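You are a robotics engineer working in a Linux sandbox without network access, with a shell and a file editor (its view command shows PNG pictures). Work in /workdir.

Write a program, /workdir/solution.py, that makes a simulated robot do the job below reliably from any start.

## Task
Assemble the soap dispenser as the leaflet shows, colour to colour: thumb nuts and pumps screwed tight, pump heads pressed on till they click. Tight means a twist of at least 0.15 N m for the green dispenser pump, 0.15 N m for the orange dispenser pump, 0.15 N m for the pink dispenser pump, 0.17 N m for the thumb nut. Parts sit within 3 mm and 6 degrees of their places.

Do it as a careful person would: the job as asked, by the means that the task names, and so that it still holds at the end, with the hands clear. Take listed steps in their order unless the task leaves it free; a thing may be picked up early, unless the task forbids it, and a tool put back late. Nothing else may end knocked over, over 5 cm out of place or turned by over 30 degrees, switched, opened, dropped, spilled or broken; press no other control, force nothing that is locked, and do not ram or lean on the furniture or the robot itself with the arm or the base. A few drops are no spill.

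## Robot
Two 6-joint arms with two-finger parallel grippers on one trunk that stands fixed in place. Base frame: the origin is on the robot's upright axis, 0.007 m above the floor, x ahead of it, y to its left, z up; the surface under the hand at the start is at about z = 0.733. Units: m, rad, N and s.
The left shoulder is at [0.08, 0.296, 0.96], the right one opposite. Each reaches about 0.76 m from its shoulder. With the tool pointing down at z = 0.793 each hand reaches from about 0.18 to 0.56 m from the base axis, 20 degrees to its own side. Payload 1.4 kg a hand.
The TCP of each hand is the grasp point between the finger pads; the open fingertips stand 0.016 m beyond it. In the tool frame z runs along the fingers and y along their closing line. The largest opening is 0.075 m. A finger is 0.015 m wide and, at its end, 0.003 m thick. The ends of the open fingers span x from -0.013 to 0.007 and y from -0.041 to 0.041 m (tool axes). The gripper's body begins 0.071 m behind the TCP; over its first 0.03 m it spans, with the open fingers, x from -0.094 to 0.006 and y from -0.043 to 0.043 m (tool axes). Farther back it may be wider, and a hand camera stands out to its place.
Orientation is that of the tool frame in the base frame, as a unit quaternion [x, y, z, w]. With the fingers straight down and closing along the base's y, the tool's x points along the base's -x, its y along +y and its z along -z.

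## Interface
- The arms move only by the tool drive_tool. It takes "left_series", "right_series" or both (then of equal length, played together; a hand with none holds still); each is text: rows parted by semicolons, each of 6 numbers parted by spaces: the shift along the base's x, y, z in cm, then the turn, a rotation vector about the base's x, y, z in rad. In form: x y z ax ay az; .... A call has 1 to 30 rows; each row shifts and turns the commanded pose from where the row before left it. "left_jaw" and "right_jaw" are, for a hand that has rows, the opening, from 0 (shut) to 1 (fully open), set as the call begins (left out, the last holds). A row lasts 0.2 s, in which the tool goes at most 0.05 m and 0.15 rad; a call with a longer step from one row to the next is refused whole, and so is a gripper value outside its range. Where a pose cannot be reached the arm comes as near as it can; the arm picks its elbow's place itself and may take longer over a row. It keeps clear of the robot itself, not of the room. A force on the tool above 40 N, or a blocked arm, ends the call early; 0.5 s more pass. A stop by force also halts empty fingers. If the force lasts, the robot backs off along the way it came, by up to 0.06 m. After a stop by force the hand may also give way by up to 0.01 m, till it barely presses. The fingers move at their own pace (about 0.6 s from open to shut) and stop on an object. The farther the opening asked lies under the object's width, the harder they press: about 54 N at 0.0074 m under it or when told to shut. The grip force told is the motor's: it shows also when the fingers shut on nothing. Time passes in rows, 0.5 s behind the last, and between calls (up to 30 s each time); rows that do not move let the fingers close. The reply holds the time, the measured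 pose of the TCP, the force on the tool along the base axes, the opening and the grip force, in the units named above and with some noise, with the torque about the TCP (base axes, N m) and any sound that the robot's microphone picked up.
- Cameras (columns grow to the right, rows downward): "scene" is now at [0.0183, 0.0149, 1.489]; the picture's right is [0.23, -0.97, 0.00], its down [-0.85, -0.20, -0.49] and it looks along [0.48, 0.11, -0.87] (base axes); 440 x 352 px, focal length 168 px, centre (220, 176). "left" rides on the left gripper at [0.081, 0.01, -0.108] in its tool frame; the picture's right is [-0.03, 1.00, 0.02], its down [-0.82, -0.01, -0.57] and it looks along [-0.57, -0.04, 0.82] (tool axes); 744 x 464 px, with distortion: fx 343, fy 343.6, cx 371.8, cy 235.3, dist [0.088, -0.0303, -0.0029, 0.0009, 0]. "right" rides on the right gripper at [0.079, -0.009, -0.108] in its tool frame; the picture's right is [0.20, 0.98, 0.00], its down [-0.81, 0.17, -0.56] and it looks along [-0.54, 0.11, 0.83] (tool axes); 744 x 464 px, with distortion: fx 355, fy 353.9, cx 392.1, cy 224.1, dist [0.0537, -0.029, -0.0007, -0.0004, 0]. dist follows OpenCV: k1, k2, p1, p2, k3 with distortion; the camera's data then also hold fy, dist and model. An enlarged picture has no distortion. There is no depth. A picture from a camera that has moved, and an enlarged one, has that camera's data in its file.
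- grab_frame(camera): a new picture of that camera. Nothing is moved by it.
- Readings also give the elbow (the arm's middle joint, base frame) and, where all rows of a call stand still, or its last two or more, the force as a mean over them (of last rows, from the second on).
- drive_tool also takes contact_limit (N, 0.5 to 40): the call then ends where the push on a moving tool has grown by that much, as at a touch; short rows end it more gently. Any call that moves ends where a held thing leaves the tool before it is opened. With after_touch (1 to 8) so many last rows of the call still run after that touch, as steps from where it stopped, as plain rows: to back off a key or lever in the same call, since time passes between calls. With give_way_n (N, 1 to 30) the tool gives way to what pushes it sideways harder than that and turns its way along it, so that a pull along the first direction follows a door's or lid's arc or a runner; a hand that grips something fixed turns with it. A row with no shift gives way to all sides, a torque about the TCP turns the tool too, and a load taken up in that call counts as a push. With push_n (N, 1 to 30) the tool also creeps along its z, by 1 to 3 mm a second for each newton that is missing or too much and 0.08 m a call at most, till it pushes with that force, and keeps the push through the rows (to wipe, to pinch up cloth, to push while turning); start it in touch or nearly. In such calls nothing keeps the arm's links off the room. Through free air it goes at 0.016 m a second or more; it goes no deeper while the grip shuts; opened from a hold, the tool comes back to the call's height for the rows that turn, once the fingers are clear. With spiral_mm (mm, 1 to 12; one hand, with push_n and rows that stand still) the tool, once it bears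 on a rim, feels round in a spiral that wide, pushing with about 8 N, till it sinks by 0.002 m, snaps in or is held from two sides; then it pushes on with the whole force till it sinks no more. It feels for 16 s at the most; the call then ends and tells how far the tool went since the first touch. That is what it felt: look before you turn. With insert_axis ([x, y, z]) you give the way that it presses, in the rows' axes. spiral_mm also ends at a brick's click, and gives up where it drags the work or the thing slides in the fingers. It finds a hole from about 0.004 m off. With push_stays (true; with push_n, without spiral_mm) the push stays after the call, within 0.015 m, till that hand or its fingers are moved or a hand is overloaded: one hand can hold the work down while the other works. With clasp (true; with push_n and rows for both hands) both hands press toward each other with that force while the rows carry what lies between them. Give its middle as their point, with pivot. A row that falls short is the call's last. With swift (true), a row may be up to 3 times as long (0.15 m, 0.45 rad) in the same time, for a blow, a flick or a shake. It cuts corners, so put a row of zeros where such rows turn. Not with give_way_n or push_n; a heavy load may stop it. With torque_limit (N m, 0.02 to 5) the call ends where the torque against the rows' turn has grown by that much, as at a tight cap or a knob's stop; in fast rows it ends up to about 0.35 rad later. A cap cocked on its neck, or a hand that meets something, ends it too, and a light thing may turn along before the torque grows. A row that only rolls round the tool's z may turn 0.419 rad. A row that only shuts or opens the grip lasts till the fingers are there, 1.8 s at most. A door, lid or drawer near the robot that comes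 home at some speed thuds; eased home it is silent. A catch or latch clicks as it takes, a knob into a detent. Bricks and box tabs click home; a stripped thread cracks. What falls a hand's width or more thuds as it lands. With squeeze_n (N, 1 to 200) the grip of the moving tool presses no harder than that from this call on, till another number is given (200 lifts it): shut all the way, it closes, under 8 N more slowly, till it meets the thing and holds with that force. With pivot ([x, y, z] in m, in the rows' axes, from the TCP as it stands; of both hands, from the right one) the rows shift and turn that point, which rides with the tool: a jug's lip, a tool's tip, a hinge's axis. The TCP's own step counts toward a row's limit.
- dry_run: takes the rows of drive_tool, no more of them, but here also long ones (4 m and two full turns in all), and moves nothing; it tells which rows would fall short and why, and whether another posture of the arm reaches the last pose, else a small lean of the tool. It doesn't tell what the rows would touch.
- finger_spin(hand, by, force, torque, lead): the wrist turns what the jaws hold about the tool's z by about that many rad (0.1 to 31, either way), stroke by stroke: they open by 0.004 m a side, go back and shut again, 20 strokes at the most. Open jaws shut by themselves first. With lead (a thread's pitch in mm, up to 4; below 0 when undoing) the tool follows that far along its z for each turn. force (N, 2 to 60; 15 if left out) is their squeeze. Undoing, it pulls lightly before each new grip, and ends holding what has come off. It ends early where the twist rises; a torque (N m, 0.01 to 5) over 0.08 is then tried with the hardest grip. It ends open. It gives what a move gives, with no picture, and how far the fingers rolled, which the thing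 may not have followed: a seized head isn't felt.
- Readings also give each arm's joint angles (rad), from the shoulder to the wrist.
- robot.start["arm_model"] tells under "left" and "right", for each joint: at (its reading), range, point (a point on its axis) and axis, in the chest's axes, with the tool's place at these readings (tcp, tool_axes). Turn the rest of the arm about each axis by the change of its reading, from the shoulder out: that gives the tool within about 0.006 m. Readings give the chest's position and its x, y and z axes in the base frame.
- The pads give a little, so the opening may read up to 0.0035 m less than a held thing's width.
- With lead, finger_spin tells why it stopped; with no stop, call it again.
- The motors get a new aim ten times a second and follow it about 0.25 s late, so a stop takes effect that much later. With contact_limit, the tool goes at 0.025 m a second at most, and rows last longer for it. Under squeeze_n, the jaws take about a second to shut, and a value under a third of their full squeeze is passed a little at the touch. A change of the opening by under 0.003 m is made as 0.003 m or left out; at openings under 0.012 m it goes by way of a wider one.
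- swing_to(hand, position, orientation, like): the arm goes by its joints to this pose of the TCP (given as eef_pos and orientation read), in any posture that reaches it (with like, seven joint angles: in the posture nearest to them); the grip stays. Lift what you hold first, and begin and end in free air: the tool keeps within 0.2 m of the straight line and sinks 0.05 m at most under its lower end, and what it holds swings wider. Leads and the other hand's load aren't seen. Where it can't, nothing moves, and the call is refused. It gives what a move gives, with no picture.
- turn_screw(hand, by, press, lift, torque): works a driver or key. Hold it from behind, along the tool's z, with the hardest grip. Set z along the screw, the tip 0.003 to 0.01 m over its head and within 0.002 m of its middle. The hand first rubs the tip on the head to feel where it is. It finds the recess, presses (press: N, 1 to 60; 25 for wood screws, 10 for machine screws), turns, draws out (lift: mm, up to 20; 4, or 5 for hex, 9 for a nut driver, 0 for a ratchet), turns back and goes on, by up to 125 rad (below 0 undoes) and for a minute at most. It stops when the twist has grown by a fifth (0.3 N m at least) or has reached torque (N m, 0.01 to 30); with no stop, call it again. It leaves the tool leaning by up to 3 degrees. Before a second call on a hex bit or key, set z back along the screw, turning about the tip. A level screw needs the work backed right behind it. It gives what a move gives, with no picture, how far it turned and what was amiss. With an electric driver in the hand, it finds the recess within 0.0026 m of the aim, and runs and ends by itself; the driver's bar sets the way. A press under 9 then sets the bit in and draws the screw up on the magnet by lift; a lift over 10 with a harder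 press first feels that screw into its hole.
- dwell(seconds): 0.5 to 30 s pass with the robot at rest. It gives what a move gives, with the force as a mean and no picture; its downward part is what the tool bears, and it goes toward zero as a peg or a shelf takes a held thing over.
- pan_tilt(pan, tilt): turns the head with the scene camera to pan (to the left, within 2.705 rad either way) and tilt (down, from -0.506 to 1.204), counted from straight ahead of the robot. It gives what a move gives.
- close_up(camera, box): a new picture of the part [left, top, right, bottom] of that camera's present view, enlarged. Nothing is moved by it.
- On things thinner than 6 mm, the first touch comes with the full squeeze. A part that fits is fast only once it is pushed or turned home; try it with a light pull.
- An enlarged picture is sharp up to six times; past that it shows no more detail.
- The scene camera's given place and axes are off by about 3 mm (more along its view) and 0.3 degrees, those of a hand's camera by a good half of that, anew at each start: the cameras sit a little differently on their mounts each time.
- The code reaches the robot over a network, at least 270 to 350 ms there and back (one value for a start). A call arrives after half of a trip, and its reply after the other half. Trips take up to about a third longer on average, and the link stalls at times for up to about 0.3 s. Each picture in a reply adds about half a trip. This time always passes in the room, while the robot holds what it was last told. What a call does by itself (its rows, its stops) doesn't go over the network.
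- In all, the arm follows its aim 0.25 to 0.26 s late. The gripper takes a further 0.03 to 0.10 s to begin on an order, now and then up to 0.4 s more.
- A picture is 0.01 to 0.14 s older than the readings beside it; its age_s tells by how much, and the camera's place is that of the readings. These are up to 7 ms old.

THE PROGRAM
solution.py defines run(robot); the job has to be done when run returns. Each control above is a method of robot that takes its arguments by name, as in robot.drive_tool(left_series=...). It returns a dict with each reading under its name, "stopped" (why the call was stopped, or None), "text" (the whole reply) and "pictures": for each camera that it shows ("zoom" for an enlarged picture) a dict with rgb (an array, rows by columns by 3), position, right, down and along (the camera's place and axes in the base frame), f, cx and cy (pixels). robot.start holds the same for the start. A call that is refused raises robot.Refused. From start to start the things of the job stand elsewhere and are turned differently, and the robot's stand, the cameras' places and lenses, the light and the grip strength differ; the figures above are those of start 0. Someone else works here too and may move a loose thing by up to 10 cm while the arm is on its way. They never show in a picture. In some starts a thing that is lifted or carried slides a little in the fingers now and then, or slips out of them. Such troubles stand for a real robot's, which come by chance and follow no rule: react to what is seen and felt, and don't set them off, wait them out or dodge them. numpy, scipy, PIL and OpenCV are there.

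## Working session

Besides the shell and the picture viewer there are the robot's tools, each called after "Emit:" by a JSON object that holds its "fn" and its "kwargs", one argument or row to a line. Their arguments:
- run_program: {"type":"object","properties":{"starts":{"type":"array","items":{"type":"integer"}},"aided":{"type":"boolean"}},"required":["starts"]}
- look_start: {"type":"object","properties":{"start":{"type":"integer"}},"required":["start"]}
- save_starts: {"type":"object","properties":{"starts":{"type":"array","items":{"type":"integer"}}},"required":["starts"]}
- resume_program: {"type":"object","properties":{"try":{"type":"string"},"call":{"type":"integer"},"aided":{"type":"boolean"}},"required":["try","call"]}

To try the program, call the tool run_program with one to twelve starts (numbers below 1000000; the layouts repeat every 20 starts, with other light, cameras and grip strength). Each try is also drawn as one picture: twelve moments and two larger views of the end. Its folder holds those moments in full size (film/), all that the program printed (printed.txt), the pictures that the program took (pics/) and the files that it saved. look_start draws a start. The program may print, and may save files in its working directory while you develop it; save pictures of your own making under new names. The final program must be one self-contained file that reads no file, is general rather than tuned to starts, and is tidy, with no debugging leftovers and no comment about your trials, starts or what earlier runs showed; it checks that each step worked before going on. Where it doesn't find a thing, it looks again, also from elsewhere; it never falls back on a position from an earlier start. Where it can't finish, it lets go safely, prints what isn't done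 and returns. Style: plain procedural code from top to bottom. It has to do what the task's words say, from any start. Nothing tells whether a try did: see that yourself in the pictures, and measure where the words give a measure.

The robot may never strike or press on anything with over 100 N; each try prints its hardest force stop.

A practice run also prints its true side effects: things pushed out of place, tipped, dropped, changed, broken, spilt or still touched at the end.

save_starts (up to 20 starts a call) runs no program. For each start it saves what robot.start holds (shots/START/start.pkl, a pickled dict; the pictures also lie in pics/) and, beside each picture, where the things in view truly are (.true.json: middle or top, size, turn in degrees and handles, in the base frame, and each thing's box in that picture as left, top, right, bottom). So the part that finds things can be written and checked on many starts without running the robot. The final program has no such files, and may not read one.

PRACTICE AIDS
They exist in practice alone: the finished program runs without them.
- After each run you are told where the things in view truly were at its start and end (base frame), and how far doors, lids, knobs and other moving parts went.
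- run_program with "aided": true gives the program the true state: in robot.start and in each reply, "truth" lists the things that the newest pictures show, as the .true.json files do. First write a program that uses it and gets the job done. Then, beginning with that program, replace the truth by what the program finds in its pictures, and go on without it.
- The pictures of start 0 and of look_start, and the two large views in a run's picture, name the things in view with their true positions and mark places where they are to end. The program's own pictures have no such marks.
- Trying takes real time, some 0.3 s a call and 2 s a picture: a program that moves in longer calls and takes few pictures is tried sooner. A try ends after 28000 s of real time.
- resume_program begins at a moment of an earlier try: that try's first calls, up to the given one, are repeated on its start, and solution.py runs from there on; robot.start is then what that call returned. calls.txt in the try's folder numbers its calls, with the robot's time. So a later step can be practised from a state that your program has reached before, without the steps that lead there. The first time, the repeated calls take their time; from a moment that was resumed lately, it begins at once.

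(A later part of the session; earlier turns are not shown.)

```bash
cd /workdir && cat src/e_plan.py src/g_hand.py
```

```text
# ---------------------------------------------------------------- choosing grasps

HEADINGS = np.arange(24) * np.pi / 12
ALL_ROUND, LENGTHWISE, CROSSWISE = slice(None), slice(0, None, 12), slice(6, None, 12)
# Where a part can be gripped: width, x, lowest and highest z (mm), the headings that fit, and a handicap.
GRIP_ZONES = {"bottle": [(20.1, 0, 82, 99, ALL_ROUND, 0), (38.6, 0, 52, 74, LENGTHWISE, 0.6), (46, 0, 52, 74, CROSSWISE, 0.6)],
              "bar": [(34, x, -0.5, 8.4, LENGTHWISE, abs(x) / 50) for x in (-101, -36, -31, 31, 36, 101)],
              "nut": [(23.8, 0, 0.5, 13, ALL_ROUND, 0)],
              "pump": [(30, 0, 0.5, 14.5, ALL_ROUND, 0), (8, 0, 23, 33, ALL_ROUND, 2.5)],
              "head": [(22, 0, 0.5, 18.5, ALL_ROUND, 0)]}
TILT_THAT_RIGHTS_ITSELF = {"nut": 0.55, "head": 0.36}
JAW_ROOM, LIFT, REGRASP = 0.016, 0.035, 2.5
GRASPS = {}


def blade_depth(points):
    """How far points in the tool frame lie inside a finger's outline, seen along the closing line."""
    x, z = points[..., 0], points[..., 2]
    return np.minimum(np.minimum(0.0065 - x, 0.016 - z), 0.74 * (x + 0.004) + 0.67 * (0.016 - z))


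def grasp_table(part):
    """Tool poses in the part's frame by (style, heading), with each one's cost and each style's width."""
    if part["kind"] not in GRASPS:
        poses, costs, widths = [], [], []
        turns = np.array([spin(a) for a in HEADINGS])
        for width, x, low, high, headings, handicap in GRIP_ZONES[part["kind"]]:
            line = kit(np.linspace([x, 0, low], [x, 0, high], 20))
            for lean, across, along in itertools.product(range(-18, 18), (-7, -3, 1, 5), (1, 5, 8, 11)):
                G = pose(line.mean(0)) @ turns @ pose(R=tool_axes(0, lean * np.pi / 18)) @ pose([-across / 1e3, 0, -along / 1e3])
                touch = np.clip(blade_depth(apply(inv(G[0]), line)) / 0.004, 0, 1).mean() * (high - low)
                points = (part["outline"] - G[:, None, :3, 3]) @ G[:, :3, :3]
                snag = np.where(np.abs(points[..., 1]) > kit(width / 2 + 0.5), blade_depth(points), -1).max(1)
                cost = np.full(24, np.inf)
                cost[headings] = np.where(snag < -0.0015, np.clip(1 + snag / 0.004, 0, 1) * 2, np.inf)[headings]
                cost[points[..., 2].min(1) < -0.045] = np.inf
                if touch > 4 and np.isfinite(cost).any():
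                    poses.append(G)
                    costs.append(cost + handicap + (6 / touch) ** 2)
                    widths.append(kit(width))
        GRASPS[part["kind"]] = np.array(poses), np.array(costs, np.float32), np.array(widths)
    return GRASPS[part["kind"]]


def hovering(T):
    return shifted(T @ pose([0, 0, -0.032]), 0.02 * UP)


def reach_costs(hand, T, opening, lift, things):
    """How awkward it is to put the open hand at each pose and lift it from there; infinite where it can't be."""
    cost = np.full(len(T), np.inf, np.float32)
    at = np.flatnonzero((T[:, 2, 2] < -0.15) & (np.abs(T[:, 2, 1]) < 0.4))
    q, room = solve(hand, T[at])
    at, q, room = at[room > 0.02], q[room > 0.02], room[room > 0.02]
    (lifted, hover), more = solve(hand, np.array([shifted(T[at], lift * UP), hovering(T[at])]))
    room = np.minimum(room, more.min(0) + 0.02)
    points, radii = arm_balls(hand, q, opening)
    tips = radii < 0.0069
    clear = np.minimum(distances(things, points[:, tips], radii[tips], 0.005),
                       distances(things, points[:, ~tips], radii[~tips] + 0.002, 0.005))
    points, radii = arm_balls(hand, lifted, opening)
    clear = np.minimum(clear, distances(things, points[:, radii > 0.017], radii[radii > 0.017] + 0.002, 0.005))
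    clear = np.min([clear] + [trunk_room(hand, angles) for angles in (q, lifted, hover)], 0)
    awkward = 2 * np.clip(1 - room / 0.3, 0, 1) ** 2 + 2.5 * (1 - clear / 0.005) ** 2 + 0.6 * (1 + T[at, 2, 2])
    cost[at] = np.where((room > 0.02) & (clear > 0.0008), awkward + 6 * T[at, 2, 1] ** 2, np.inf)
    return cost


def view_blocked(eyes, place, part):
    """How much (0 to 1) things other than the part stand between camera places and a place."""
    sight = np.linspace(place, eyes, 20, axis=1)[:, 2:]
    return np.clip(1 - distances(obstacles(part), sight, 0.0, 0.01) / 0.01, 0, 1)


def set_down(part, P, G):
    """Tool poses that lay the part at P with grasps G, tilting it a little where that spares the hand a steep lean."""
    T = P @ G
    lean = np.arctan2(-T[:, 2, 0], -T[:, 2, 2])
    most = TILT_THAT_RIGHTS_ITSELF.get(part["kind"], 0) * (1 if abs(P[2, 2]) > 0.5 else 0.6)
    R = Rotation.from_rotvec(T[:, :3, 1] * np.clip(lean - np.clip(lean, -0.35, 0.65), -most, most)[:, None]).as_matrix()
    outline = part["outline"] @ P[:3, :3].T
    T[:, :3, 3] -= P[:3, 3]
    T[:, :3] = R @ T[:, :3]
    return shifted(T, P[:3, 3] + UP * (outline[:, 2].min() - (R[:, 2] @ outline.T).min(1))[:, None])


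def placement_costs(part, P, lift, laying=False):
    """Reach costs by (hand, style, heading) with the part at P."""
    G, own, widths = grasp_table(part)
    costs, things = np.full((2,) + own.shape, np.inf, np.float32), obstacles(part)
    for width in np.unique(widths):
        chosen = (widths == width)[:, None] & (np.isfinite(own) | (abs(P[2, 2]) > 0.99)) & ((P @ G)[..., 2, 2] < 0.1)
        if chosen.any():
            T = set_down(part, P, G[chosen]) if laying else P @ G[chosen]
            for h, hand in enumerate(HANDS):
                costs[h][chosen] = reach_costs(hand, T, width + JAW_ROOM, lift, things)
    return costs


def free_spots(part):
    """A few clear places on the board, spread over the reach of both arms."""
    grid = kit([[x, y, 0] for x in range(-255, 170, 10) for y in range(-170, 60, 10)])
    raised = [dict(t, shape=t["shape"][apply(t["T"], t["shape"][:, 2:5])[:, 2] > 0]) for t in obstacles(part)]
    clear = distances(raised, grid[:, None] + 0.004 * UP, 0.0, part["radius"] + 0.03) - part["radius"]
    spots = []
    for wish in kit([[-215, -110], [-150, -150], [-35, -115], [35, -125], [145, -150]]):
        best = np.argmax(np.where(clear > 0.004, 2.5 * clear - np.linalg.norm(grid[:, :2] - wish, axis=1), -9))
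        if clear[best] > 0.004 and all(np.linalg.norm(grid[best] - s) > 0.03 for s in spots):
            spots.append(grid[best])
    return spots


def lift_from(part, P):
    """How far a part has to rise to come free."""
    return float(kit(44)) + 0.012 if part["kind"] == "pump" and P[2, 2] > 0.8 else LIFT


def stopovers(part):
    """Poses at which the part can be set down for another grasp, with the costs of putting and of taking it."""
    if part["kind"] == "pump" and part["T"][2, 2] > 0.8:
        taken = [middle_of(p) for p in bodies()[1:] if p is not part]
        places = [P for P in rack_seats() if np.linalg.norm(taken - P[:3, 3], axis=1).min() > 0.035]
    elif part["kind"] == "bar":
        places = [pose(kit([0, -95, 11.7])) @ spin(a) for a in (0, np.pi)]
    else:
        attitudes = [P for P in resting_poses(part) if P[2, 2] > part["T"][2, 2] - 0.6]
        places = [shifted(P, spot) for spot in free_spots(part) for P in attitudes]
    found = []
    for P in places:
        standing = abs(P[2, 2]) > 0.99 and part["kind"] != "bar"
        axis = apply(P, part["middle"])
        for turn in range(1) if part["kind"] == "bar" else range(0, 24, 1 if standing else 2):
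            Q = P @ spin(HEADINGS[turn]) if standing else pose(axis) @ spin(HEADINGS[turn]) @ pose(-axis) @ P
            if standing and turn:
                found.append((Q, *(np.roll(c, -1, -1) for c in found[-1][1:])))
            else:
                take = placement_costs(part, Q, lift_from(part, Q))
                tilts = part["kind"] in TILT_THAT_RIGHTS_ITSELF and part["T"][2, 2] < 0.9
                found.append((Q, placement_costs(part, Q, LIFT, True) if tilts else take, take))
    return found


def plan_move(part, seats, rise, whim):
    """The next hand, grasp, width and place on the cheapest way to one of the seats, and whether it is a seat."""
    G, own, widths = grasp_table(part)
    own = own + whim * np.random.default_rng(int(whim * 1e3)).random(own.shape, np.float32)
    first = placement_costs(part, part["T"], lift_from(part, part["T"])) + own
    for costs, hand in zip(first, HANDS):
        able = np.isfinite(costs)
        costs[able] += 3 * view_blocked((hovering(part["T"] @ G[able]) @ ARM[hand]["mount"])[:, :3, 3], middle_of(part), part)
    places, onward = [], []
    for seat in seats:
        put = placement_costs(part, seat, rise)
        for turn in range(0, 24, {"nut": 1, "pump": 1, "head": 24}.get(part["kind"], 12)):
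            places.append(seat @ spin(HEADINGS[turn]))
            onward.append(np.roll(put, -turn, -1))
    count, best = len(places), np.min(onward, 0)
    if (first + best).min() > min(first.min() + best.min() + REGRASP + 1.5, 99):
        between, direct = stopovers(part), best
        for _ in range(4):
            left = [REGRASP + (take + own + best).min() for _, _, take in between]
            best = direct
            for (_, put, _), rest in zip(between, left):
                best = np.minimum(best, put + rest)
        places += [stop[0] for stop in between]
        onward += [put + rest for (_, put, _), rest in zip(between, left)]
    choice = np.unravel_index((first + best).argmin(), best.shape)
    trace("plan", part["name"], first[choice], own[choice[1:]], best[choice])
    if not np.isfinite((first + best)[choice]):
        return None
    target = int(np.argmin([c[choice] for c in onward]))
    return HANDS[choice[0]], G[choice[1:]], widths[choice[1]], places[target], target < count


def plan_strokes(part, seat, rise):
    """The hand, grasp, first heading and sweep that turn a part on its thread with the longest sure strokes."""
    G, own, widths = grasp_table(part)
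    costs = placement_costs(part, seat, rise) + np.where(widths == widths[0], own[:, 0], np.inf)[:, None]
    best, worst = (np.inf,), costs
    for steps in range(1, 15):
        worst = np.maximum(worst, np.roll(costs, steps, -1))
        h, style, start = np.unravel_index(worst.argmin(), worst.shape)
        best = min(best, (worst.min() - 2.5 * np.log(steps), h, style, start, steps))
    if np.isfinite(best[0]):
        return HANDS[best[1]], G[best[2], best[3]], widths[0], HEADINGS[best[4]]
    return None


# ---------------------------------------------------------------- handling parts

def held_doubt(hand, shift, turn):
    """How a held part may have slid or swung between the pads."""
    R, part = tool(hand)[:3, :3], ARM[hand]["held"]
    root = np.kron(np.eye(2), R) @ spread([shift, 0.0005, shift], [0.7, turn, 0.7])
    return np.c_[root, np.r_[0, 0, 0, part["T"][:3, 2] * np.radians(turn) * (part["kind"] in ("bottle", "head"))]]


def hand_views(robot, hand, part):
    """A whole picture, which also tells where the hand is, and an enlarged one of a small part."""
    views = [locate_hand(robot, hand, part)]
    uv = project(views[0], apply(part["T"], part["outline"]))[0]
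    zoom = min(np.min(ARM[hand]["frame"] / (np.ptp(uv, axis=0) + 90)), 3.5)
    if zoom > 1.5:
        views.append(hand_picture(robot, hand, apply(part["T"], part["outline"].mean(0)), zoom))
    return views


def check_in_hand(robot, hand):
    part = ARM[hand]["held"]
    views = hand_views(robot, hand, part)
    before = part["in_hand"]
    fit = align(views[-1:], bodies(), [index_of(part)], [part], tool(hand)[:3, 3], held_doubt(hand, 0.0012, 2.5))
    part["in_hand"] = inv(tool(hand)) @ part["T"]
    trace("held", part, fit, gap(before, part["in_hand"]))


def pick_up(robot, hand, part, G, width):
    arm = ARM[hand]
    park(robot, other_hand(hand))
    set_jaw(robot, hand, width + 0.03)
    if not travel(robot, hand, solve(hand, hovering(part["T"] @ G))[0]):
        return False
    for back in (0.022, 0):
        before = part["T"]
        fit = align(hand_views(robot, hand, part)[-1:], bodies(), [index_of(part)], [part], middle_of(part),
                    resting_doubt(part, 0.002, 2 * (part["kind"] not in ("nut", "pump")) + 0.01))
        trace("seen", part, fit, gap(before, part["T"]))
        slide(robot, hand, part["T"] @ G @ pose([0, 0, -back]), 0.005, width + JAW_ROOM)
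    T = part["T"] @ G
    trace("slid", fg(gap(T, tool(hand))))
    settle(robot, hand, T, 0.0012, upright=1)
    set_jaw(robot, hand, 0)
    trace("grip", arm["opening"] * 1000, width * 1000, fg(gap(T, tool(hand))))
    H = inv(tool(hand)) @ part["T"]
    part.update(in_hand=shifted(H, [0, -apply(H, G[:3, 3])[1], 0]), landmark=False)
    arm["held"] = part
    slide(robot, hand, shifted(tool(hand), UP * lift_from(part, part["T"])))
    check_in_hand(robot, hand)
    return True


def holding_at(hand, P):
    return P @ inv(ARM[hand]["held"]["in_hand"])


def let_go(robot, hand):
    arm = ARM[hand]
    arm["held"] = None
    drive(robot, hand, [joints(hand) + arm["bias"]])
    set_jaw(robot, hand, arm["opening"] + JAW_ROOM)
    T = tool(hand)
    slide(robot, hand, T @ pose([0, 0, -0.026]))
    slide(robot, hand, hovering(T), 0.012)


def shake(robot, hand, T):
    """Circle a little round a pose, so that a chamfer can draw the held part in."""
    angles = np.linspace(0, 2.5 * np.pi, 8)
    circle = [shifted(T, r * np.array([np.cos(a), np.sin(a), 0])) for a, r in zip(angles, [0.002] * 7 + [0])]
    drive(robot, hand, led(hand, solve(hand, np.array(circle))[0]))


def lower_onto(robot, hand, P, rim, rest, points):
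    """Lower the held part toward its seat P till it has passed the rim, feeling round where it catches.

    rim and rest are heights over the seat; points, in the part's frame, have to meet their counterparts."""
    part, inside = ARM[hand]["held"], max(rest, rim - 0.01)
    for attempt in range(9):
        aim = shifted(P, 0.0011 * np.sqrt(attempt) * np.array([np.cos(2.4 * attempt), np.sin(2.4 * attempt), 0]))
        above = shifted(aim, (rim + 0.006) * UP)
        slide(robot, hand, holding_at(hand, above), 0.004)
        if attempt % 2 == 0:
            check_in_hand(robot, hand)
        settle(robot, hand, holding_at(hand, above), points=apply(above, points), upright=0.2)
        for extra in (0.002, 0.006):
            T = holding_at(hand, shifted(aim, (inside - extra) * UP))
            slide(robot, hand, T, 0.003) if extra < 0.004 else shake(robot, hand, T)
            show(hand, part, P, "lower %d" % attempt)
            off = apply(part["T"], points) - apply(P, points)
            if off[:, 2].max() < (rim + inside) / 2 and np.linalg.norm(off[:, :2], axis=1).max() < 0.004:
                return True
    return False


def push(robot, hand, q, force=(0, 0, 0), torque=0.0, rows=3):
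    """Ramp up to a force and a twist about the vertical on something that holds the joints near q."""
    aim = q + ARM[hand]["bias"] + strain(hand, q, force, torque * UP)
    return drive(robot, hand, np.linspace(ARM[hand]["aim"], aim, rows + 1)[1:])


def swung(T, P, angle):
    """A pose carried round the upright axis of P."""
    return P @ spin(angle) @ inv(P) @ T


def swing(robot, hand, T, P, angle, force=0.0, step=0.25, **options):
    """Carry the tool from pose T round the axis of P, bearing down with a force."""
    turns = np.linspace(0, angle, int(abs(angle) / step) + 2)[1:]
    path, room = solve(hand, np.array([swung(T, P, a) for a in turns]))
    path = path[np.minimum.accumulate(room) > -0.03]
    aims = [aim + strain(hand, q, -force * UP) for aim, q in zip(led(hand, path), path)]
    return len(path) > 0 and drive(robot, hand, aims, swift=True, **options)
```

```bash
cd /workdir && cat src/f_find.py
```

```text
# ---------------------------------------------------------------- finding the board

# One camera can't tell size from distance: the board is put at this height, and the arms then find the scale.
BOARD_HEIGHT = 0.755
WORK_AREA = np.array([[-0.43, -0.24], [0.38, 0.19]])


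def set_size(size, order=tuple(COLOURS)):
    WORLD.update(size=size, order=order)
    WORLD["board"] = {"T": np.eye(4), "shape": board_shape(order), "landmark": True}


def board_guesses(view):
    """The board's two likeliest poses in the base frame, from matching its plan with the picture laid flat."""
    step, reach = 0.008, 48
    ground = np.dstack(np.meshgrid(np.arange(-0.2, 1.2, step), np.arange(-0.85, 0.85, step), BOARD_HEIGHT))
    flat = cv2.remap(view["soft"], project(view, ground)[0].astype(np.float32), None, cv2.INTER_LINEAR) + 8
    redness = np.log(flat[..., 0] / flat[..., 1])
    redness = np.clip(redness - np.median(redness[flat[..., 1] > 8]), -0.3, 0.3)
    around = np.dstack(np.meshgrid(*[np.arange(-reach, reach + 1) * step] * 2, 0))
    guesses = []
    for yaw in np.radians(np.arange(0, 180, 3)):
        x, y, _ = np.abs(around @ rot(UP * yaw)).T
        inside, margin = (x < 0.28) & (y < 0.145), (x < 0.33) & (y < 0.18)
        plan = (inside / inside.sum() - (margin & ~inside) / (margin & ~inside).sum()).T
        _, score, _, (column, row) = cv2.minMaxLoc(cv2.matchTemplate(redness, plan.astype(np.float32), cv2.TM_CCORR))
        guesses.append((score, yaw, ground[row + reach, column + reach]))
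    _, yaw, middle = max(guesses, key=lambda guess: guess[0])
    return [pose(middle) @ spin(yaw + flip) @ pose([0, 0.054, 0]) for flip in (0, np.pi)]


def fit_board(view):
    """Tie the world frame to the board in a head picture; returns the share of its edges that were found."""
    given, fits = view["T"], []
    set_size(0.975, (ANY,) * 3)
    for guess in board_guesses(view):
        trial = dict(view, T=inv(guess) @ given)
        away = np.r_[0.04 * trial["T"][:3, 3], 0, 0, 0]
        for doubt in (1, 0.3):
            fit = align([trial], [WORLD["board"]], [0], [trial], np.zeros(3),
                        np.c_[spread([0.012 * doubt, 0.012 * doubt, 0], [0.3, 0.3, 3 * doubt]), away * doubt])
        fits.append((fit["score"], fit["found"], trial["T"]))
    _, found, eye = max(fits, key=lambda fit: fit[0])
    factor = (given[2, 3] - BOARD_HEIGHT) / eye[2, 3]
    eye[:3, 3] *= factor
    base = spin(rotvec(eye[:3, :3] @ given[:3, :3].T)[2])
    WORLD.update(eye=eye, base=shifted(base, eye[:3, 3] - apply(base, given[:3, 3])))
    set_size(0.975 * factor, WORLD["order"])
    return found


def head_picture(robot, middle, zoom):
    reply = robot.close_up(camera="scene", box=zoom_box(WORLD["lens"]["hidden"].shape[::-1], middle, zoom))
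    return view_of(reply["pictures"]["zoom"])


def hide_robot(view):
    deck = apply(WORLD["base"], [[x, y, 0.85] for x, y in ((0, -0.5), (0.158, -0.5), (0.158, 0.5), (0, 0.5))])
    cv2.fillConvexPoly(view["hidden"], np.clip(project(view, deck)[0], -2e4, 2e4).astype(np.int32), 1)
    for hand in HANDS:
        points, radii = arm_balls(hand, joints(hand)[None], ARM[hand]["opening"])
        for uv, depth, radius in zip(*project(view, points[0]), radii):
            if depth > 0.15:
                cv2.circle(view["hidden"], uv.astype(int).tolist(), int(view["f"] * (radius + 0.005) / depth), 1, -1)


def overview(robot):
    """The work area as the head camera sees it, pieced together from enlarged pictures."""
    lens = dict(WORLD["lens"], T=WORLD["eye"])
    zoom, frame = min(6.0, 1120 / lens["f"]), np.array(lens["hidden"].shape[::-1])
    points = np.stack(np.meshgrid(*np.linspace(*WORK_AREA, 40).T, [-0.01, 0.03]), -1).reshape(-1, 3)
    uv = np.clip(project(lens, points[apply(inv(WORLD["base"]), points)[:, 0] > 0.18])[0], 0, frame - 1) * zoom
    corner, pitch = uv.min(0), frame - 6
    size = np.ptp(uv, axis=0).astype(int)
    centre = lens["c"] * zoom - corner
    rgb, covered = np.zeros((*size[::-1], 3), np.uint8), np.zeros(size[::-1], np.uint8)
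    tiles, counts = np.unique((uv - corner) // pitch, axis=0, return_counts=True)
    for tile in tiles[counts > 25]:
        piece = head_picture(robot, (corner + (tile + 0.5) * pitch) / zoom + 0.5, zoom)
        scale = lens["f"] * zoom / piece["f"]
        for source, canvas in ((piece["rgb"], rgb), (1 - piece["hidden"], covered)):
            cv2.warpAffine(source, np.c_[np.eye(2) * scale, centre - scale * piece["c"]], size.tolist(), canvas,
                           borderMode=cv2.BORDER_TRANSPARENT)
    view = dict(lens, rgb=rgb, soft=softened(rgb), f=lens["f"] * zoom, c=centre, hidden=cv2.dilate(1 - covered, np.ones((7, 7))))
    hide_robot(view)
    return view


def fit_leaflet(view):
    """Find the leaning sheet behind the board by its white rim."""
    lean = pose(R=rot([-0.47, 0, 0]))
    rim = [[(x, 0.006), (x, -0.008)] for x in np.linspace(-0.19, 0.19, 24)]
    rim += [[(side * 0.197, z), (side * 0.223, z)] for side in (-1, 1) for z in np.linspace(0.02, 0.2, 10)]
    rim = np.insert(rim, 1, 0, axis=2)
    feet = np.stack(np.meshgrid(np.arange(-0.25, 0.25, 0.006), np.arange(0.1, 0.26, 0.003), kit(DESK_Z)), -1).reshape(-1, 3)
    whiteness, fits = np.log(view["soft"].min(2) + 10), []
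    for yaw in np.radians(np.arange(-15, 16, 1.5)):
        uv = project(view, feet[:, None] + apply(spin(yaw) @ lean, rim).reshape(-1, 3))[0]
        seen = cv2.remap(whiteness, uv.astype(np.float32), None, cv2.INTER_LINEAR, borderMode=cv2.BORDER_REPLICATE)
        score = np.minimum(seen[:, ::2] - seen[:, 1::2], 0.9).mean(1)
        fits.append((score.max(), pose(feet[score.argmax()]) @ spin(yaw) @ lean))
    WORLD["leaflet"] = {"T": max(fits, key=lambda fit: fit[0])[1],
                        "shape": np.array([box(WHITE, span(0, 0.222), (-0.003, 0.08), (-0.005, 0.31))])}


# ---------------------------------------------------------------- finding the parts

# Redness, yellowness and lightness (logarithms) of each paint against the board's wood.
TONES = [(WOOD, 0, 0, -0.1), (BROWN, 0.16, 0.05, -0.7), (DESK, -0.52, -0.3, -0.5), (CHROME, -0.28, -0.36, 0.1),
         (BLACK, -0.26, -0.4, -1.3), (GREEN, -0.9, 0.1, -0.5), (ORANGE, 0.42, 0.42, 0.1), (PINK, 0.27, -0.54, 0),
         (ORANGE, 0.2, 0.25, 0.6), (ANY, -0.2, 0.35, 0), (ANY, 1.4, 0, -0.3)]
TONE_WEIGHTS = np.array([1, 0.6, 0.22], np.float32)


def sort_pixels(view):
    """Note for every second pixel which paint it looks like, and what the fixed things would show there."""
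    shown = view["hidden"][::2, ::2] == 0
    uv = np.argwhere(shown)[:, ::-1] * 2
    depth, _, paint, face = np.concatenate([cast([WORLD["board"], WORLD["leaflet"]], view, some)
                                            for some in np.array_split(uv, 12)], 1)
    red, green, blue = np.log(view["soft"][::2, ::2][shown] + 6).T
    tone = np.c_[red - green, green - blue, (red + green) / 2]
    wood = (paint == WOOD) & (face == 2)
    tone -= np.median(np.r_[tone[wood], np.tile([0.37, 0.57, 4.58], (400, 1))], 0)
    table = np.array(TONES, np.float32)
    nearest = np.argmin([(((tone - row[1:]) * TONE_WEIGHTS) ** 2).sum(1) for row in table], 0)
    view.update(shown=shown, pixels=uv, depth=depth, looks=table[nearest, 0], bright=tone[:, 2] > 0.5,
                paint=np.where((paint == WOOD) & ~wood, ANY, paint))


def as_map(view, values):
    plane = np.zeros(view["shown"].shape, np.float32)
    plane[view["shown"]] = values
    return plane


def weigh_pixels(view, part):
    """Mark the pixels that speak for a part (its colour, with nothing else to account for it) and those against it."""
    if "looks" not in view:
        sort_pixels(view)
    depth, _, paint, _ = cast([p for p in bodies()[1:] if p is not part], view, view["pixels"])
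    paint = np.where(depth < view["depth"], paint, view["paint"])
    expected = paint == part["paint"]
    if part["paint"] not in COLOURS:
        expected = ~np.isin(paint, (WOOD, DESK, BROWN)) & ~(np.isin(paint, (BLACK, STEEL)) & view["bright"])
    alike = as_map(view, view["looks"] == part["paint"])
    view.update(signs=alike * (1 - cv2.dilate(as_map(view, expected), np.ones((3, 3)))), against=view["shown"] - alike,
                nearest=as_map(view, np.minimum(depth, view["depth"])))


def on_level(view, uv, height):
    eye, ray = view["T"][:3, 3], rays(view, uv)
    return eye + ray * (height - eye[2]) / np.minimum(ray[..., 2:], -0.01)


def sightings(view, part):
    """The middles of the few largest patches that may show the part."""
    solid = cv2.morphologyEx(view["signs"], cv2.MORPH_OPEN, np.ones((2, 2)))
    count, labels = cv2.connectedComponents(cv2.dilate(solid, np.ones((5, 5))).astype(np.uint8))
    rows, columns = np.nonzero(solid)
    area = np.bincount(labels[rows, columns], minlength=count) + 1e-9
    uv = 2 * np.stack([np.bincount(labels[rows, columns], a, count) / area for a in (columns, rows)], 1)
    places = on_level(view, uv, part["radius"] / 2)
    area *= (2 * project(view, places)[1] / view["f"]) ** 2
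    area *= ((places[:, :2] > WORK_AREA[0] - 0.03) & (places[:, :2] < WORK_AREA[1] + 0.03)).all(1)
    return [uv[i] for i in np.argsort(-area)[:5] if area[i] > max(0.08 * area.max(), 0.003 * part["radius"])]


def lattice(middle, cell, half):
    return middle + cell * np.dstack(np.meshgrid(*[np.arange(-half, half + 1)] * 2))


def sketch(view, part, T, uv):
    """Which of these pixels would show the part's colour; chrome looks grey where it mirrors the ceiling."""
    depth, _, paint, face = cast([dict(part, T=T)], view, uv.reshape(-1, 2))
    shows = paint == part["paint"]
    if part["paint"] == CHROME:
        ray = rays(view, uv.reshape(-1, 2))
        normal = np.where(face[:, None] == 2, UP, unit(apply(inv(T), view["T"][:3, 3] + ray * depth[:, None]) * [1, 1, 0]))
        normal = normal @ T[:3, :3].T
        shows &= (face < 3) & (ray[:, 2] - 2 * (ray * normal).sum(1) * normal[:, 2] > 0.1)
    return shows.reshape(uv.shape[:2]).astype(np.float32)


def votes(view, uv, depth):
    """Pixels for (1) and against (-1) a part at this depth; those that a nearer thing covers don't count."""
    signs, against, nearest = (cv2.remap(view[key], (uv / 2).astype(np.float32), None, cv2.INTER_LINEAR)
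                               for key in ("signs", "against", "nearest"))
    return signs - against * np.where(nearest > depth, 1, 0.15).astype(np.float32)


def coverage(view, part):
    """The area, against a usual one, by which the part's outline holds more pixels for it than against it."""
    middle, depth = project(view, middle_of(part))
    uv = lattice(middle, part["radius"] * view["f"] / depth / 24, 28)
    usual = 4 * np.prod(np.sort(part["shape"][0, 5:8])[1:])
    return (sketch(view, part, part["T"], uv) * votes(view, uv, depth - 0.015)).sum() * (part["radius"] / 24) ** 2 / usual


def tops_under(part, view, uv):
    """The heights of the level tops on which a part may lie that is seen at this pixel."""
    tops = [(DESK_Z, -900, 900, -900, 900), (0, -289, 289, -204, 94), (FLOOR_Z, -147, 147, -40, 40), (RACK_Z, 200, 240, -170, 60)]
    tops += [(11.7, -35, 35, -117, -73)] * (part["kind"] == "bar")
    tops += [(BAR_TOP, -135, 135, -17, 17)] * any(p["kind"] == "bar" and p["fitted"] for p in WORLD["parts"])
    heights = []
    for height, left, right, front, back in kit(tops):
        x, y, _ = on_level(view, uv, height + 0.7 * part["middle"][2])
        inside = min(x - left, right - x, y - front, back - y)
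        heights += [height] * int(inside > -0.004 - 0.5 * part["middle"][2])
        if height == 0 and inside > 0.012 + part["middle"][2]:
            del heights[0]
    return heights


def ways_to_lie(part, view, uv):
    """Poses over the origin in which a part seen at this pixel may lie: on a top, or leaning on the board's rim."""
    poses = []
    for P in resting_poses(part):
        standing = abs(P[2, 2]) > 0.99
        turns = {"nut": [0], "bottle": HEADINGS[:12], "bar": HEADINGS / 2}.get(part["kind"] * int(standing), HEADINGS)
        poses += [spin(a) @ P for a in turns]
    ways = [shifted(P, height * UP) for height in tops_under(part, view, uv) for P in poses]
    if part["kind"] == "pump" and abs(on_level(view, uv, kit(RACK_Z + 8))[0] - kit(RACK_X)) < 0.042:
        ways.append(pose(kit([0, 0, RACK_Z])))
    x, y, _ = on_level(view, uv, 0.005)
    rims = np.array([x, y, -x, -y]) - kit([289, 94, 289, 204])
    if -0.008 < rims.max() < part["radius"] + 0.005:
        steep = min(np.arcsin(kit(-DESK_Z) / part["radius"] / 1.4), 0.65)
        for P in poses if part["kind"] != "nut" else poses[:1] + poses[1:-1:3] + poses[-1:]:
            R = rot(rot(UP * rims.argmax() * np.pi / 2)[:, 1] * steep) @ P[:3, :3]
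            ways.append(pose(-np.r_[(R @ part["middle"])[:2], (part["outline"] @ R[2]).min() - kit(DESK_Z)], R))
    return ways


def likely_poses(view, part, middle):
    """The poses whose outlines best cover the part's colour round a pixel."""
    found = []
    for P in ways_to_lie(part, view, middle):
        height = apply(P, part["middle"])[2]
        place = on_level(view, middle, height)
        depth = project(view, place)[1]
        if 0.05 < depth < 1.5:
            cell = part["radius"] * view["f"] / depth / 16
            outline = sketch(view, part, shifted(P, place * [1, 1, 0]), lattice(middle, cell, 18))
            scores = cv2.matchTemplate(votes(view, lattice(middle, cell, 32), depth - 0.015), outline, cv2.TM_CCORR)
            _, score, _, shift = cv2.minMaxLoc(scores)
            found.append((score * cell ** 2, shifted(P, on_level(view, middle + cell * (np.array(shift) - 14), height) * [1, 1, 0])))
    found.sort(key=lambda f: -f[0])
    kept = []
    for score, T in found:
        alike = [K for K in kept if np.abs(K[2] - T[2]).max() < 0.002]
        if score > 0.7 * found[0][0] and len(alike) < 3 and all(np.abs(K - T).max() > 0.3 for K in alike):
            kept.append(T)
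    return kept[:10]


def lies_level(part, T):
    return T[2, 2] > 0.999 or min(np.abs(P[2, :3] - T[2, :3]).max() for P in resting_poses(part)) < 0.03


def resting_doubt(part, shift, turn):
    """How a part that lies still may be off from where it is thought to be."""
    if lies_level(part, part["T"]):
        return without_spin(part, spread([shift, shift, 0.0003], [0.1, 0.1, turn]))
    return without_spin(part, spread([shift, shift, 0.0012], turn))


def without_spin(part, root):
    """A doubt less the turn of a round part about its own axis."""
    axis = part["T"][:3, 2] * (part["kind"] in ("nut", "pump"))
    return np.r_[root[:3], root[3:] - np.outer(axis, axis @ root[3:])]


def judge(views, part, T, root=None):
    """Fit the part to the views, beginning at pose T: its merit, the share of edges found and the fitted pose."""
    part["T"] = T
    root = resting_doubt(part, 0.0012 + part["radius"] / 40, 6) if root is None else root
    fit = align(views, bodies(), [index_of(part)], [part], middle_of(part), root)
    things = furniture()[:1] + [p for p in bodies()[1:] if p is not part]
    buried = -distances(things, apply(part["T"], part["outline"][None, ::5]), 0.0, 0.001)[0]
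    merit = np.mean([coverage(view, part) for view in views]) + 2 * fit["score"] * min(1, fit["count"] / 25)
    return merit - 0.06 * (not lies_level(part, T)) - min(30 * max(buried - 0.003, 0), 0.15), fit["found"], part["T"]


def recognise(views, part):
    """Find a part in the views and note its pose. False if it isn't there."""
    for view in views:
        weigh_pixels(view, part)
    known = [T for T in [part["last"]] + rack_seats() * (part["kind"] == "pump") if T is not None]
    known += [shifted(seat, kit(DROPS[part["kind"]][1]) * UP) for seat in seats_of(part)]
    poses = [T for T in known if max(coverage(view, dict(part, T=T)) for view in views) > 0.2]
    poses += [T for view in views for middle in sightings(view, part) for T in likely_poses(view, part, middle)]
    fits = sorted((judge(views, part, T) for T in poses), key=lambda fit: -fit[0])
    trace("recognised", part, fits)
    part.update(T=None, sure=False)
    if fits and fits[0][0] > 0.65:
        merit, found, T = fits[0]
        rival = max([m for m, _, R in fits if np.abs((R - T)[:3, 2:] / [0.2, 0.004]).max() > 1], default=0)
        part.update(T=T, last=T, sure=merit > max(1.2, rival + 0.2) and found > 0.55 and T[2, 2] > 0.999)
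    return part["T"] is not None


def survey(robot, view=None):
    """Find all loose parts with the head camera; one whose place it can't see is taken to be still there."""
    view = view or overview(robot)
    for part in WORLD["parts"]:
        before = part["T"]
        if not part["fitted"] and not recognise([view], part) and before is not None:
            part["T"] = before if coverage(view, dict(part, T=before)) > -0.3 else None


def read_pockets(view):
    """The pockets' colours from the left."""
    depth = cast(bodies()[1:], view, view["pixels"])[0]
    looks = [view["looks"][(view["paint"] == paint) & (view["depth"] < depth)] for paint in WORLD["order"]]
    return max(itertools.permutations(COLOURS), key=lambda order: sum((l == p).sum() for l, p in zip(looks, order)))


def get_bearings(robot):
    """Find the board, the leaflet and the parts, turning the head if the board isn't in sight."""
    WORLD.update(parts=[], lens=view_of(robot.start["pictures"]["scene"]))
    for pan in (0.0, 0.6, -0.6, None):
        if fit_board(WORLD["lens"]) > 0.5:
            break
        require(pan is not None, "the board isn't to be seen")
        robot.pan_tilt(pan=pan, tilt=1.0)
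        WORLD["lens"] = view_of(robot.grab_frame(camera="scene")["pictures"]["scene"])
    fit_leaflet(dict(WORLD["lens"], T=WORLD["eye"]))
    for hand in HANDS:
        park(robot, hand)
    closer = head_picture(robot, project(dict(WORLD["lens"], T=WORLD["eye"]), np.zeros(3))[0], 380 / WORLD["lens"]["f"])
    require(fit_board(closer) > 0.45, "the board isn't to be made out")
    fit_leaflet(dict(closer, T=WORLD["eye"]))
    set_size(WORLD["size"])
    view = overview(robot)
    align([view], bodies(), [0], [view], np.zeros(3), spread([0.002, 0.002, 0.003], 0.2))
    WORLD["eye"] = view["T"]
    WORLD["parts"] = [new_part(kind, paint) for kind, paints in CONTENTS.items() for paint in paints]
    for part in parts_of("bottle"):
        recognise([view], part)
    set_size(WORLD["size"], read_pockets(view))
    sort_pixels(view)
    survey(robot, view)
    keep("overview", view)


def look_at(robot, place, earlier, part):
    """A hand camera's view of a place from close by and from another side than the earlier views, or None."""
    attitudes = [pose(R=tool_axes(heading, lean)) for heading in HEADINGS for lean in np.arange(-0.9, 1.0, 0.15)]
    reaches = np.repeat([0.19, 0.23, 0.29, 0.36], len(attitudes))
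    T = np.array([pose(place) @ A @ pose([0.34 * r - 0.08, 0, 0.108 - 0.94 * r]) for A, r in zip(attitudes * 4, reaches)])
    options = []
    for hand in HANDS:
        q, room = solve(hand, T)
        at = np.flatnonzero(room > 0.08)
        if len(at):
            camera = T[at] @ ARM[hand]["mount"]
            sight = unit(camera[:, :3, 3] - place)
            clear = distances(obstacles(), *arm_balls(hand, q[at], FULL_OPENING))
            cost = 8 * reaches[at] + 3 * view_blocked(camera[:, :3, 3], place, part) + 5 * np.maximum(0.65 - sight[:, 2], 0)
            cost += 1.2 * np.linalg.norm((q[at] - joints(hand)) * LEVERS, axis=1) + 40 * (0.03 - clear)
            cost += (camera[:, :3, 2] * unit(camera[:, :3, 3])).sum(1)
            for view in earlier:
                cost += 12 * np.maximum(sight @ unit(view["T"][:3, 3] - place) - 0.75, 0)
            able = (clear > 0.015) & (trunk_room(hand, q[at]) > 0.01)
            options += [(c, hand, angles) for c, angles in zip(cost[able], q[at][able])]
    for _, hand, q in sorted(options, key=lambda option: option[0])[:12:4]:
        if park(robot, other_hand(hand)) and travel(robot, hand, q):
            return locate_hand(robot, hand, part)
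    return None


def inspect(robot, part):
    """Make sure of a part's pose with two views from close by."""
    views = []
    for _ in range(2):
        views += filter(None, [look_at(robot, middle_of(part), views, part)])
    keep(part["name"], *views)
    if views and recognise(views, part):
        resting = judge(views, part, part["T"])
        free = judge(views, part, part["T"], without_spin(part, spread(0.002, 8)))
        trace("recognised", part, [free])
        part.update(T=(free if free[0] > resting[0] + 0.15 else resting)[2], sure=True)


def hunt(robot, part):
    """Search the work area with the hand cameras, first where the head camera can't see."""
    spots = np.stack(np.meshgrid(*np.linspace(*WORK_AREA, 30).T, 0.004), -1).reshape(-1, 3)

    def shown(view, reach):
        uv, depth = project(view, spots)
        return in_sight(view, uv) & (depth > 0.05) & (depth < np.minimum(reach, cast(bodies(), view, uv)[0]))

    head = dict(WORLD["lens"], T=WORLD["eye"], hidden=np.zeros_like(WORLD["lens"]["hidden"]))
    hide_robot(head)
    chance = np.where(shown(head, 9), 0.1, 1) * (distances(obstacles(), spots[:, None], 0.0) > 0.002)
    if part["last"] is not None:
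        chance /= 0.1 + np.linalg.norm((spots - part["last"][:3, 3])[:, :2], axis=1)
    near = np.linalg.norm(spots[:, None] - spots, axis=2) < 0.06
    for _ in range(14):
        best = np.argmax(near @ chance * (chance > 0))
        view = look_at(robot, spots[best], [], part)
        chance[near[best]] *= 0.3
        if view is not None:
            chance[shown(view, 0.4)] *= 0.05
            if recognise([view], part):
                inspect(robot, part)
        if part["T"] is not None:
            return


def locate(robot, part):
    """Make sure of where a part lies: by a close look, else with the head camera, else by a search."""
    if part["T"] is not None and not part["sure"]:
        inspect(robot, part)
    if part["T"] is None:
        for hand in HANDS:
            park(robot, hand)
        survey(robot)
    if part["T"] is not None and not part["sure"]:
        inspect(robot, part)
    if part["T"] is None:
        hunt(robot, part)
    return part["T"] is not None
```

```bash
cd /workdir && cat exp/dev1.py exp/e5.py exp/e8.py tools/dv.py tools/lay.py
```

```text
import pickle, time
LOG=[];T0=time.time();TR=open('trace.txt','w') if __name__ not in('dv','__main__x') else None
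STD=('clock','left_','right_','chest','head pan','left joints allow','right joints allow')
def fm(a,n=1): return np.array2string(np.round(np.asarray(a,float),n),separator=' ',suppress_small=True,max_line_width=300).replace('  ',' ').replace('  ',' ')
def fg(d): return fm(d[:3]*1000)+fm(np.degrees(d[3:]))
def trace(what,*a):
    if TR is None and what not in ('plan','recognised'): return
    if what=='drive':
        h,r=a;A=ARM[h];LOG.append((h,A['aim'],A['q'],A['wrench'],r['clock']))
        x=[l for l in r['text'].split('\n') if not l.startswith(STD)]
        if not x: return
        s='SAID '+' | '.join(x)
    elif what=='locate': s='locate %s n=%d found=%.2f far=%.1f %s'%(a[0],a[1]['count'],a[1]['found'],a[1]['far'],fg(a[2]))
    elif what in('held','seen'): s='%s %s n=%d found=%.2f sc=%.2f %s at %s %s'%(what,a[0]['name'],a[1]['count'],a[1]['found'],a[1]['score'],fg(a[2]),mine(a[0]),truth_of(a[0]))
    elif what=='recognised':
        F=sorted(a[1],key=lambda f:-f[0]);F=F[:1]+[f for f in F[1:] if np.abs(f[2]-F[0][2])[:3,2].max()>.2 or np.linalg.norm((f[2]-F[0][2])[:3,3])>.004][:1]
        s='recognised %s (%d) '%(a[0]['name'],len(a[1]))+' | '.join('%.2f %.2f %s'%(f[0],f[1],mine(dict(a[0],T=f[2]))) for f in F)+(' '+truth_of(dict(a[0],T=F[0][2])) if F else '')
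    elif what=='settle': s='settle %s %d %.2f'%(a[0],a[1],a[2]*1000)
    else: s=what+' '+' '.join(fm(x,2) if isinstance(x,(np.ndarray,float,np.floating)) else str(x) for x in a)
    if TR is None: return print(s)
    TR.write('%d %.0f/%.0f %s\n'%(ROB['n'],ROB['clock'],time.time()-T0,s));TR.flush()
ROB={'n':0,'clock':0,'truth':{}}
class Spy:
    def __init__(s,r): s.r=r;s.start=r.start;s.Refused=r.Refused
    def __getattr__(s,k):
        def f(**kw):
            ROB['n']+=1;r=getattr(s.r,k)(**kw);ROB['clock']=r.get('clock',ROB['clock']);ROB['last']=r if 'left_grip_force' in r else ROB.get('last')
            if r.get('truth'): ROB['truth']=r['truth']+[t for t in ROB['truth'] if t['name'] not in [u['name'] for u in r['truth']] or 'nut' in t['name'] and t not in r['truth']][:24]
            return r
        return f
def mine(p):
    o=p['outline'];c=(o.min(0)+o.max(0))/2+(p['kind']=='nut')*kit([0,0,1.3]);T=p['T']
    return '%s yaw %.0f tilt %.1f'%(fm(apply(T,c)*1e3),np.degrees(np.arctan2(T[1,0],T[0,0])),np.degrees(np.arccos(np.clip(T[2,2],-1,1))))
def truth_of(part):
    """true middle (world mm), yaw, tilt"""
    L=[t for t in ROB['truth'] if t['name'].split()[-1]==part['kind'] and (part['paint'] not in COLOURS or t['name'].startswith(COLOURS[part['paint']]))]
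    if not L: return 'no truth'
    t=min(L,key=lambda t:np.linalg.norm(apply(WORLD['true'],t['centre'])-part['T'][:3,3]))
    return 'TRUE %s yaw %.0f tilt %d'%(fm(apply(WORLD['true'],t['centre'])*1000*WORLD['size']/WORLD.get('truesize',WORLD['size'])),np.degrees(wrap(np.radians(t['yaw'])+np.arctan2(WORLD['true'][1,0],WORLD['true'][0,0]))),t['tilt'])
def world_from_truth(robot):
    L=robot.start['truth'];tr={t['name']:t for t in L}
    b=tr['dispenser board'];hd=tr['dispenser holder']
    M=inv(pose(hd['centre'][:2]+[hd['foot_top_z'][0]],rot(UP*np.radians(b['yaw']))))
    WORLD.update(size=b['size'][0]/.578,base=M,true=M,eye=M@view_of(robot.start['pictures']['scene'])['T'])
    WORLD['board']=dict(T=np.eye(4),shape=board_shape((GREEN,ORANGE,PINK)),landmark=True)
    WORLD['leaflet']=dict(T=pose([0,.14,-.012],rot([-.5,0,0])),shape=np.array([box(ANY,(-.35,.35),(0,.1),(0,.3))]))
    for t in L:
        kind=t['name'].split()[-1]
        if kind not in('bottle','bar','nut','pump','head'): continue
        T=pose(t['centre'][:2]+[t['foot_top_z'][0]+(kit(43.7) if kind=='pump' else 0)],rot(UP*np.radians(t['yaw'])))
        if kind=='head': T=T@pose(kit([0,8.5,0]))
        paint={v:k for k,v in COLOURS.items()}.get(t['name'].split()[0],BLACK if kind=='bar' else CHROME)
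        WORLD['parts'].append(dict(new_part(kind,paint),T=M@T))
def save_state(tag):
    pickle.dump((WORLD,ARM,CALIBRATION,ROB['n']),open('state_%s.pkl'%tag,'wb'));pickle.dump(LOG,open('log.pkl','wb'));trace('STATE',tag)
def load_state(f):
    W,A,C,n=pickle.load(open(f,'rb'));WORLD.update(W);ARM.update(A);CALIBRATION.update(C);ROB['n']=n
def show(hand,part,P,tag):
    A=ARM[hand];R=WORLD['base'][:3,:3];F=R@A['wrench'][:3];M=R@A['wrench'][3:]+np.cross(tool(hand)[:3,3]-P[:3,3],F)
    trace(tag,fg(gap(P,part['T'])),'F',fm(F),fm(M,2),'dq',fm((A['aim']-A['q']-A['bias'])*1e3,0),'open %.1f'%(A['opening']*1e3),'grip',ROB['last'][hand+'_grip_force'])
def keep(what,*views):
    import copy
    with open('views.pkl','ab') as f: pickle.dump((what,[{k:v[k] for k in('rgb','f','c','hidden','T')} for v in views],{k:v for k,v in WORLD.items() if k!='lens'}),f)
def tie_truth(robot):
    tr={t['name']:t for t in robot.start.get('truth',[])}
    if tr:
        b=tr['dispenser board'];hd=tr['dispenser holder'];ROB['truth']=robot.start['truth']
        WORLD.update(true=inv(pose(hd['centre'][:2]+[hd['foot_top_z'][0]],rot(UP*np.radians(b['yaw'])))),truesize=b['size'][0]/.578)

def get(name): return [p for p in WORLD['parts'] if p['name']==name][0]
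def bring(robot,part,seat,rise):
    for i in range(3):
        h,G,w,P,last=plan_move(part,[seat],rise,0)
        trace('do',part['name'],h,last,'lean',np.degrees(np.arctan2(-G[2,0],-G[2,2])))
        assert pick_up(robot,h,part,G,w)
        assert travel(robot,h,solve(h,holding_at(h,shifted(P,UP*(rise if last else LIFT))))[0])
        check_in_hand(robot,h)
        if last: return h,P
        slide(robot,h,holding_at(h,shifted(P,-UP*.002)),.004);part['T']=P;let_go(robot,h)
def after(robot,h,part):
    b=part['T'];fit=align(hand_views(robot,h,part)[-1:],bodies(),[index_of(part)],[part],middle_of(part),spread([.0007,.0007,.002],[.5,.5,2]));trace('seen',part,fit,gap(b,part['T']))
def look(robot,h,part): hand_picture(robot,h,middle_of(part),2.5);trace('now',truth_of(part))
def hold(h,part): part['in_hand']=inv(tool(h))@part['T'];ARM[h]['held']=part
def screw_test(robot,h,part,P,seat,pitch,n):
    A=ARM[h];look(robot,h,part)
    swing(robot,h,tool(h),P,-.3,4,.13);show(h,part,P,'first');look(robot,h,part)
    z=part['T'][2,3]-seat[2,3];part['T']=shifted(seat,UP*z);let_go(robot,h);after(robot,h,part);z=part['T'][2,3]-seat[2,3]
    h2,G,w,sweep=plan_strokes(part,seat,.012);trace('sweep',h2,np.degrees(sweep),'lean',np.degrees(np.arctan2(-G[2,0],-G[2,2])))
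    if h2!=h: park(robot,h);h=h2;A=ARM[h]
    T=shifted(seat,UP*z)@G;set_jaw(robot,h,w+JAW_ROOM);assert travel(robot,h,solve(h,hovering(T))[0]);after(robot,h,part)
    slide(robot,h,T@pose([0,0,-.022]));slide(robot,h,T,.005)
    for i in range(n):
        trace('at',fg(gap(T,tool(h))));settle(robot,h,T,.0025,upright=1)
        set_jaw(robot,h,0,squeeze_n=32);part['T']=shifted(seat,UP*z);hold(h,part);T1=tool(h)
        ok=swing(robot,h,T1,seat,-sweep,2,torque_limit=.2);show(h,part,seat,'turn');look(robot,h,part)
        done=(-rotvec(part['T'][:3,:3])[2]+.5)%(2*np.pi)-.5
        if not ok:
            set_jaw(robot,h,0,squeeze_n=200);q=joints(h);T1=tool(h);free=False
            for M in (.15,.3,.45,.6,.8,1.,1.3,1.6,2):
                push(robot,h,q,torque=-M);drive(robot,h,[A['aim']]*3);show(h,part,seat,'M %.2f'%M);look(robot,h,part)
                if -gap(T1,tool(h))[5]>.6: free=M<.5;break
            push(robot,h,joints(h))
            if not free: break
            done=(-rotvec(part['T'][:3,:3])[2]+.5)%(2*np.pi)-.5
        z=max(z-pitch*done/6.28,0);T=shifted(seat,UP*z)@G
        A['held']=None;set_jaw(robot,h,w+JAW_ROOM);swing(robot,h,swung(T,seat,-done),seat,done)
    part['T']=seat;let_go(robot,h);set_jaw(robot,h,.05,squeeze_n=200);after(robot,h,part)
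def run(robot):
    robot=Spy(robot);world_from_truth(robot);wake(robot)
    nuts=abs(WORLD['base'][0,3]+.33)<.0 or [t for t in robot.start['truth'] if t['name']=='dispenser holder'][0]['centre'][0]>.53
    park(robot,'left')
    for h in HANDS[::-1]:
        calibrate(robot,h)
        if h=='right': park(robot,h)
    C=('green','orange','pink')
    for i,c in enumerate(C):
        if nuts and i<2 or i==0: continue
        part=get(c+' bottle');h,P=bring(robot,part,pose(kit([i*66-66,0,3.5])),.034)
        assert lower_onto(robot,h,P,kit(20),0,np.zeros((1,3)));slide(robot,h,holding_at(h,shifted(P,-UP*.003)),.004);let_go(robot,h);part.update(T=P,landmark=True)
    part=get('bar');h,P=bring(robot,part,pose(kit([0,0,83.8])),.032)
    assert lower_onto(robot,h,P,kit(18),0,kit([[-120,0,0],[120,0,0]]));slide(robot,h,holding_at(h,shifted(P,-UP*.003)),.004);let_go(robot,h);part.update(T=P,landmark=True);after(robot,h,part)
    save_state('bar')
    if nuts:
        seat=pose(kit([120,0,91.7]));part=max([p for p in WORLD['parts'] if p['kind']=='nut'],key=lambda p:p['T'][0,3]);h,P=bring(robot,part,seat,.022)
        assert lower_onto(robot,h,P,kit(10),kit(5.8),np.zeros((1,3)));save_state('nut')
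        screw_test(robot,h,part,P,seat,.001,32);save_state('nut2');return
    for i,c in ((2,'pink'),(1,'orange')):
        seat=pose(kit([i*66-66,0,93]));part=get(c+' pump');h,P=bring(robot,part,seat,.066)
        assert lower_onto(robot,h,P,kit(51),kit(20),kit([[0,0,-43]]))
        slide(robot,h,holding_at(h,shifted(P,UP*.02)))
        lower_onto(robot,h,P,kit(7),kit(4.5),np.zeros((1,3)));push(robot,h,joints(h),-4*UP);show(h,part,P,'pushed');save_state('pump'+c)
        screw_test(robot,h,part,P,seat,.002,12);save_state('pumped'+c)
        seat=pose(part['T'][:3,3]+kit([0,0,23]));part=get(c+' head');h,P=bring(robot,part,seat,.024)
        lower_onto(robot,h,P,kit(12),kit(8),np.zeros((1,3)));look(robot,h,part);save_state('head'+c)
        for F in (3,8,14,20,26,31):
            if F<9: q=joints(h)
            push(robot,h,q,-F*UP);show(h,part,P,'press %d'%F);look(robot,h,part)
            if 'click' in ARM[h]['said']: break
        push(robot,h,joints(h),rows=5);show(h,part,P,'eased');push(robot,h,joints(h),4*UP);show(h,part,P,'pulled');look(robot,h,part);push(robot,h,joints(h),-UP);let_go(robot,h);after(robot,h,part);save_state('headed'+c)

def run(robot):
    import resource
    robot=Spy(robot);tie_truth(robot);wake(robot);get_bearings(robot)
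    for h in HANDS[::-1]:
        park(robot,other_hand(h));trace('calibrated',calibrate(robot,h),CALIBRATION['x'][-1]*100,100*(WORLD['size']/WORLD['truesize']-1))
    save_state('cal')
    for p in WORLD['parts']:
        trace('LOCATE',p['name'],p['sure'])
        if p['kind'] in('nut','head'): p['sure']=False
        locate(robot,p)
    save_state('seen');trace('MB',resource.getrusage(resource.RUSAGE_SELF).ru_maxrss/1e3,time.process_time())
from ld import *
import glob,time
from ortho import trueB
exec(''.join(open(f).read() for f in sorted(glob.glob('/workdir/src/*.py'))))
def undist(p):
    if 'dist' in p and p.get('dist') is not None and np.any(p['dist']):
        K=np.array([[p['f'],0,p['cx']-.5],[0,p['fy'],p['cy']-.5],[0,0,1]]);K2=K.copy();K2[1,1]=p['f']
        m=cv2.initUndistortRectifyMap(K,np.array(p['dist']),None,K2,p['rgb'].shape[1::-1],cv2.CV_32FC1)
        p=dict(p);p['rgb']=cv2.remap(p['rgb'],*m,cv2.INTER_CUBIC,borderMode=cv2.BORDER_REPLICATE)
    return p
def draw(view,bodies,wanted=None,s=2,crop=None):
    im=cv2.resize((255*(view['rgb']/255.)**.7).astype(np.uint8),None,fx=s,fy=s,interpolation=cv2.INTER_CUBIC)
    e=expected_edges(view,bodies,range(len(bodies)) if wanted is None else wanted,5)
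    if len(e['owner']):
        uv=project(view,placed(e,bodies))[0]
        o,w=candidates(*profiles(view,e,uv,6));ok=(w/(1+o**2)**2).max(1)>.08
        for u,k in zip(uv,ok): cv2.circle(im,tuple(np.round(((u+.5)*s-.5)*16).astype(int).tolist()),10,(0,255,255) if k else (255,0,0),-1,cv2.LINE_AA,4)
    if crop is not None:
        u=project(view,crop[0])[0]*s; im=cv2.getRectSubPix(im,(crop[1],crop[1]),(float(round(u[0]))+.5,float(round(u[1]))+.5))
    return im
exec(open('/workdir/exp/dev1.py').read())
class Fake:
    def __init__(s,n): s.start=start(n);s.start['truth']=layout(n%20)
def fake_world(n):
    WORLD.clear();WORLD.update(size=1.,parts=[]);GRASPS.clear();r=Fake(n);world_from_truth(r);wake(r);return r
def get(name): return [p for p in WORLD['parts'] if p['name']==name][0]
import json, numpy as np, pickle
def layout(s):
    T={}
    for c in ['scene','left','right']:
        for t in json.load(open(f'/workdir/shots/{s}/pics/000_{c}.true.json'))['things']:
            T[(t['name'],tuple(t['centre']))]=t
    return list(T.values())
def start(s): return pickle.load(open(f'/workdir/shots/{s}/start.pkl','rb'))
```

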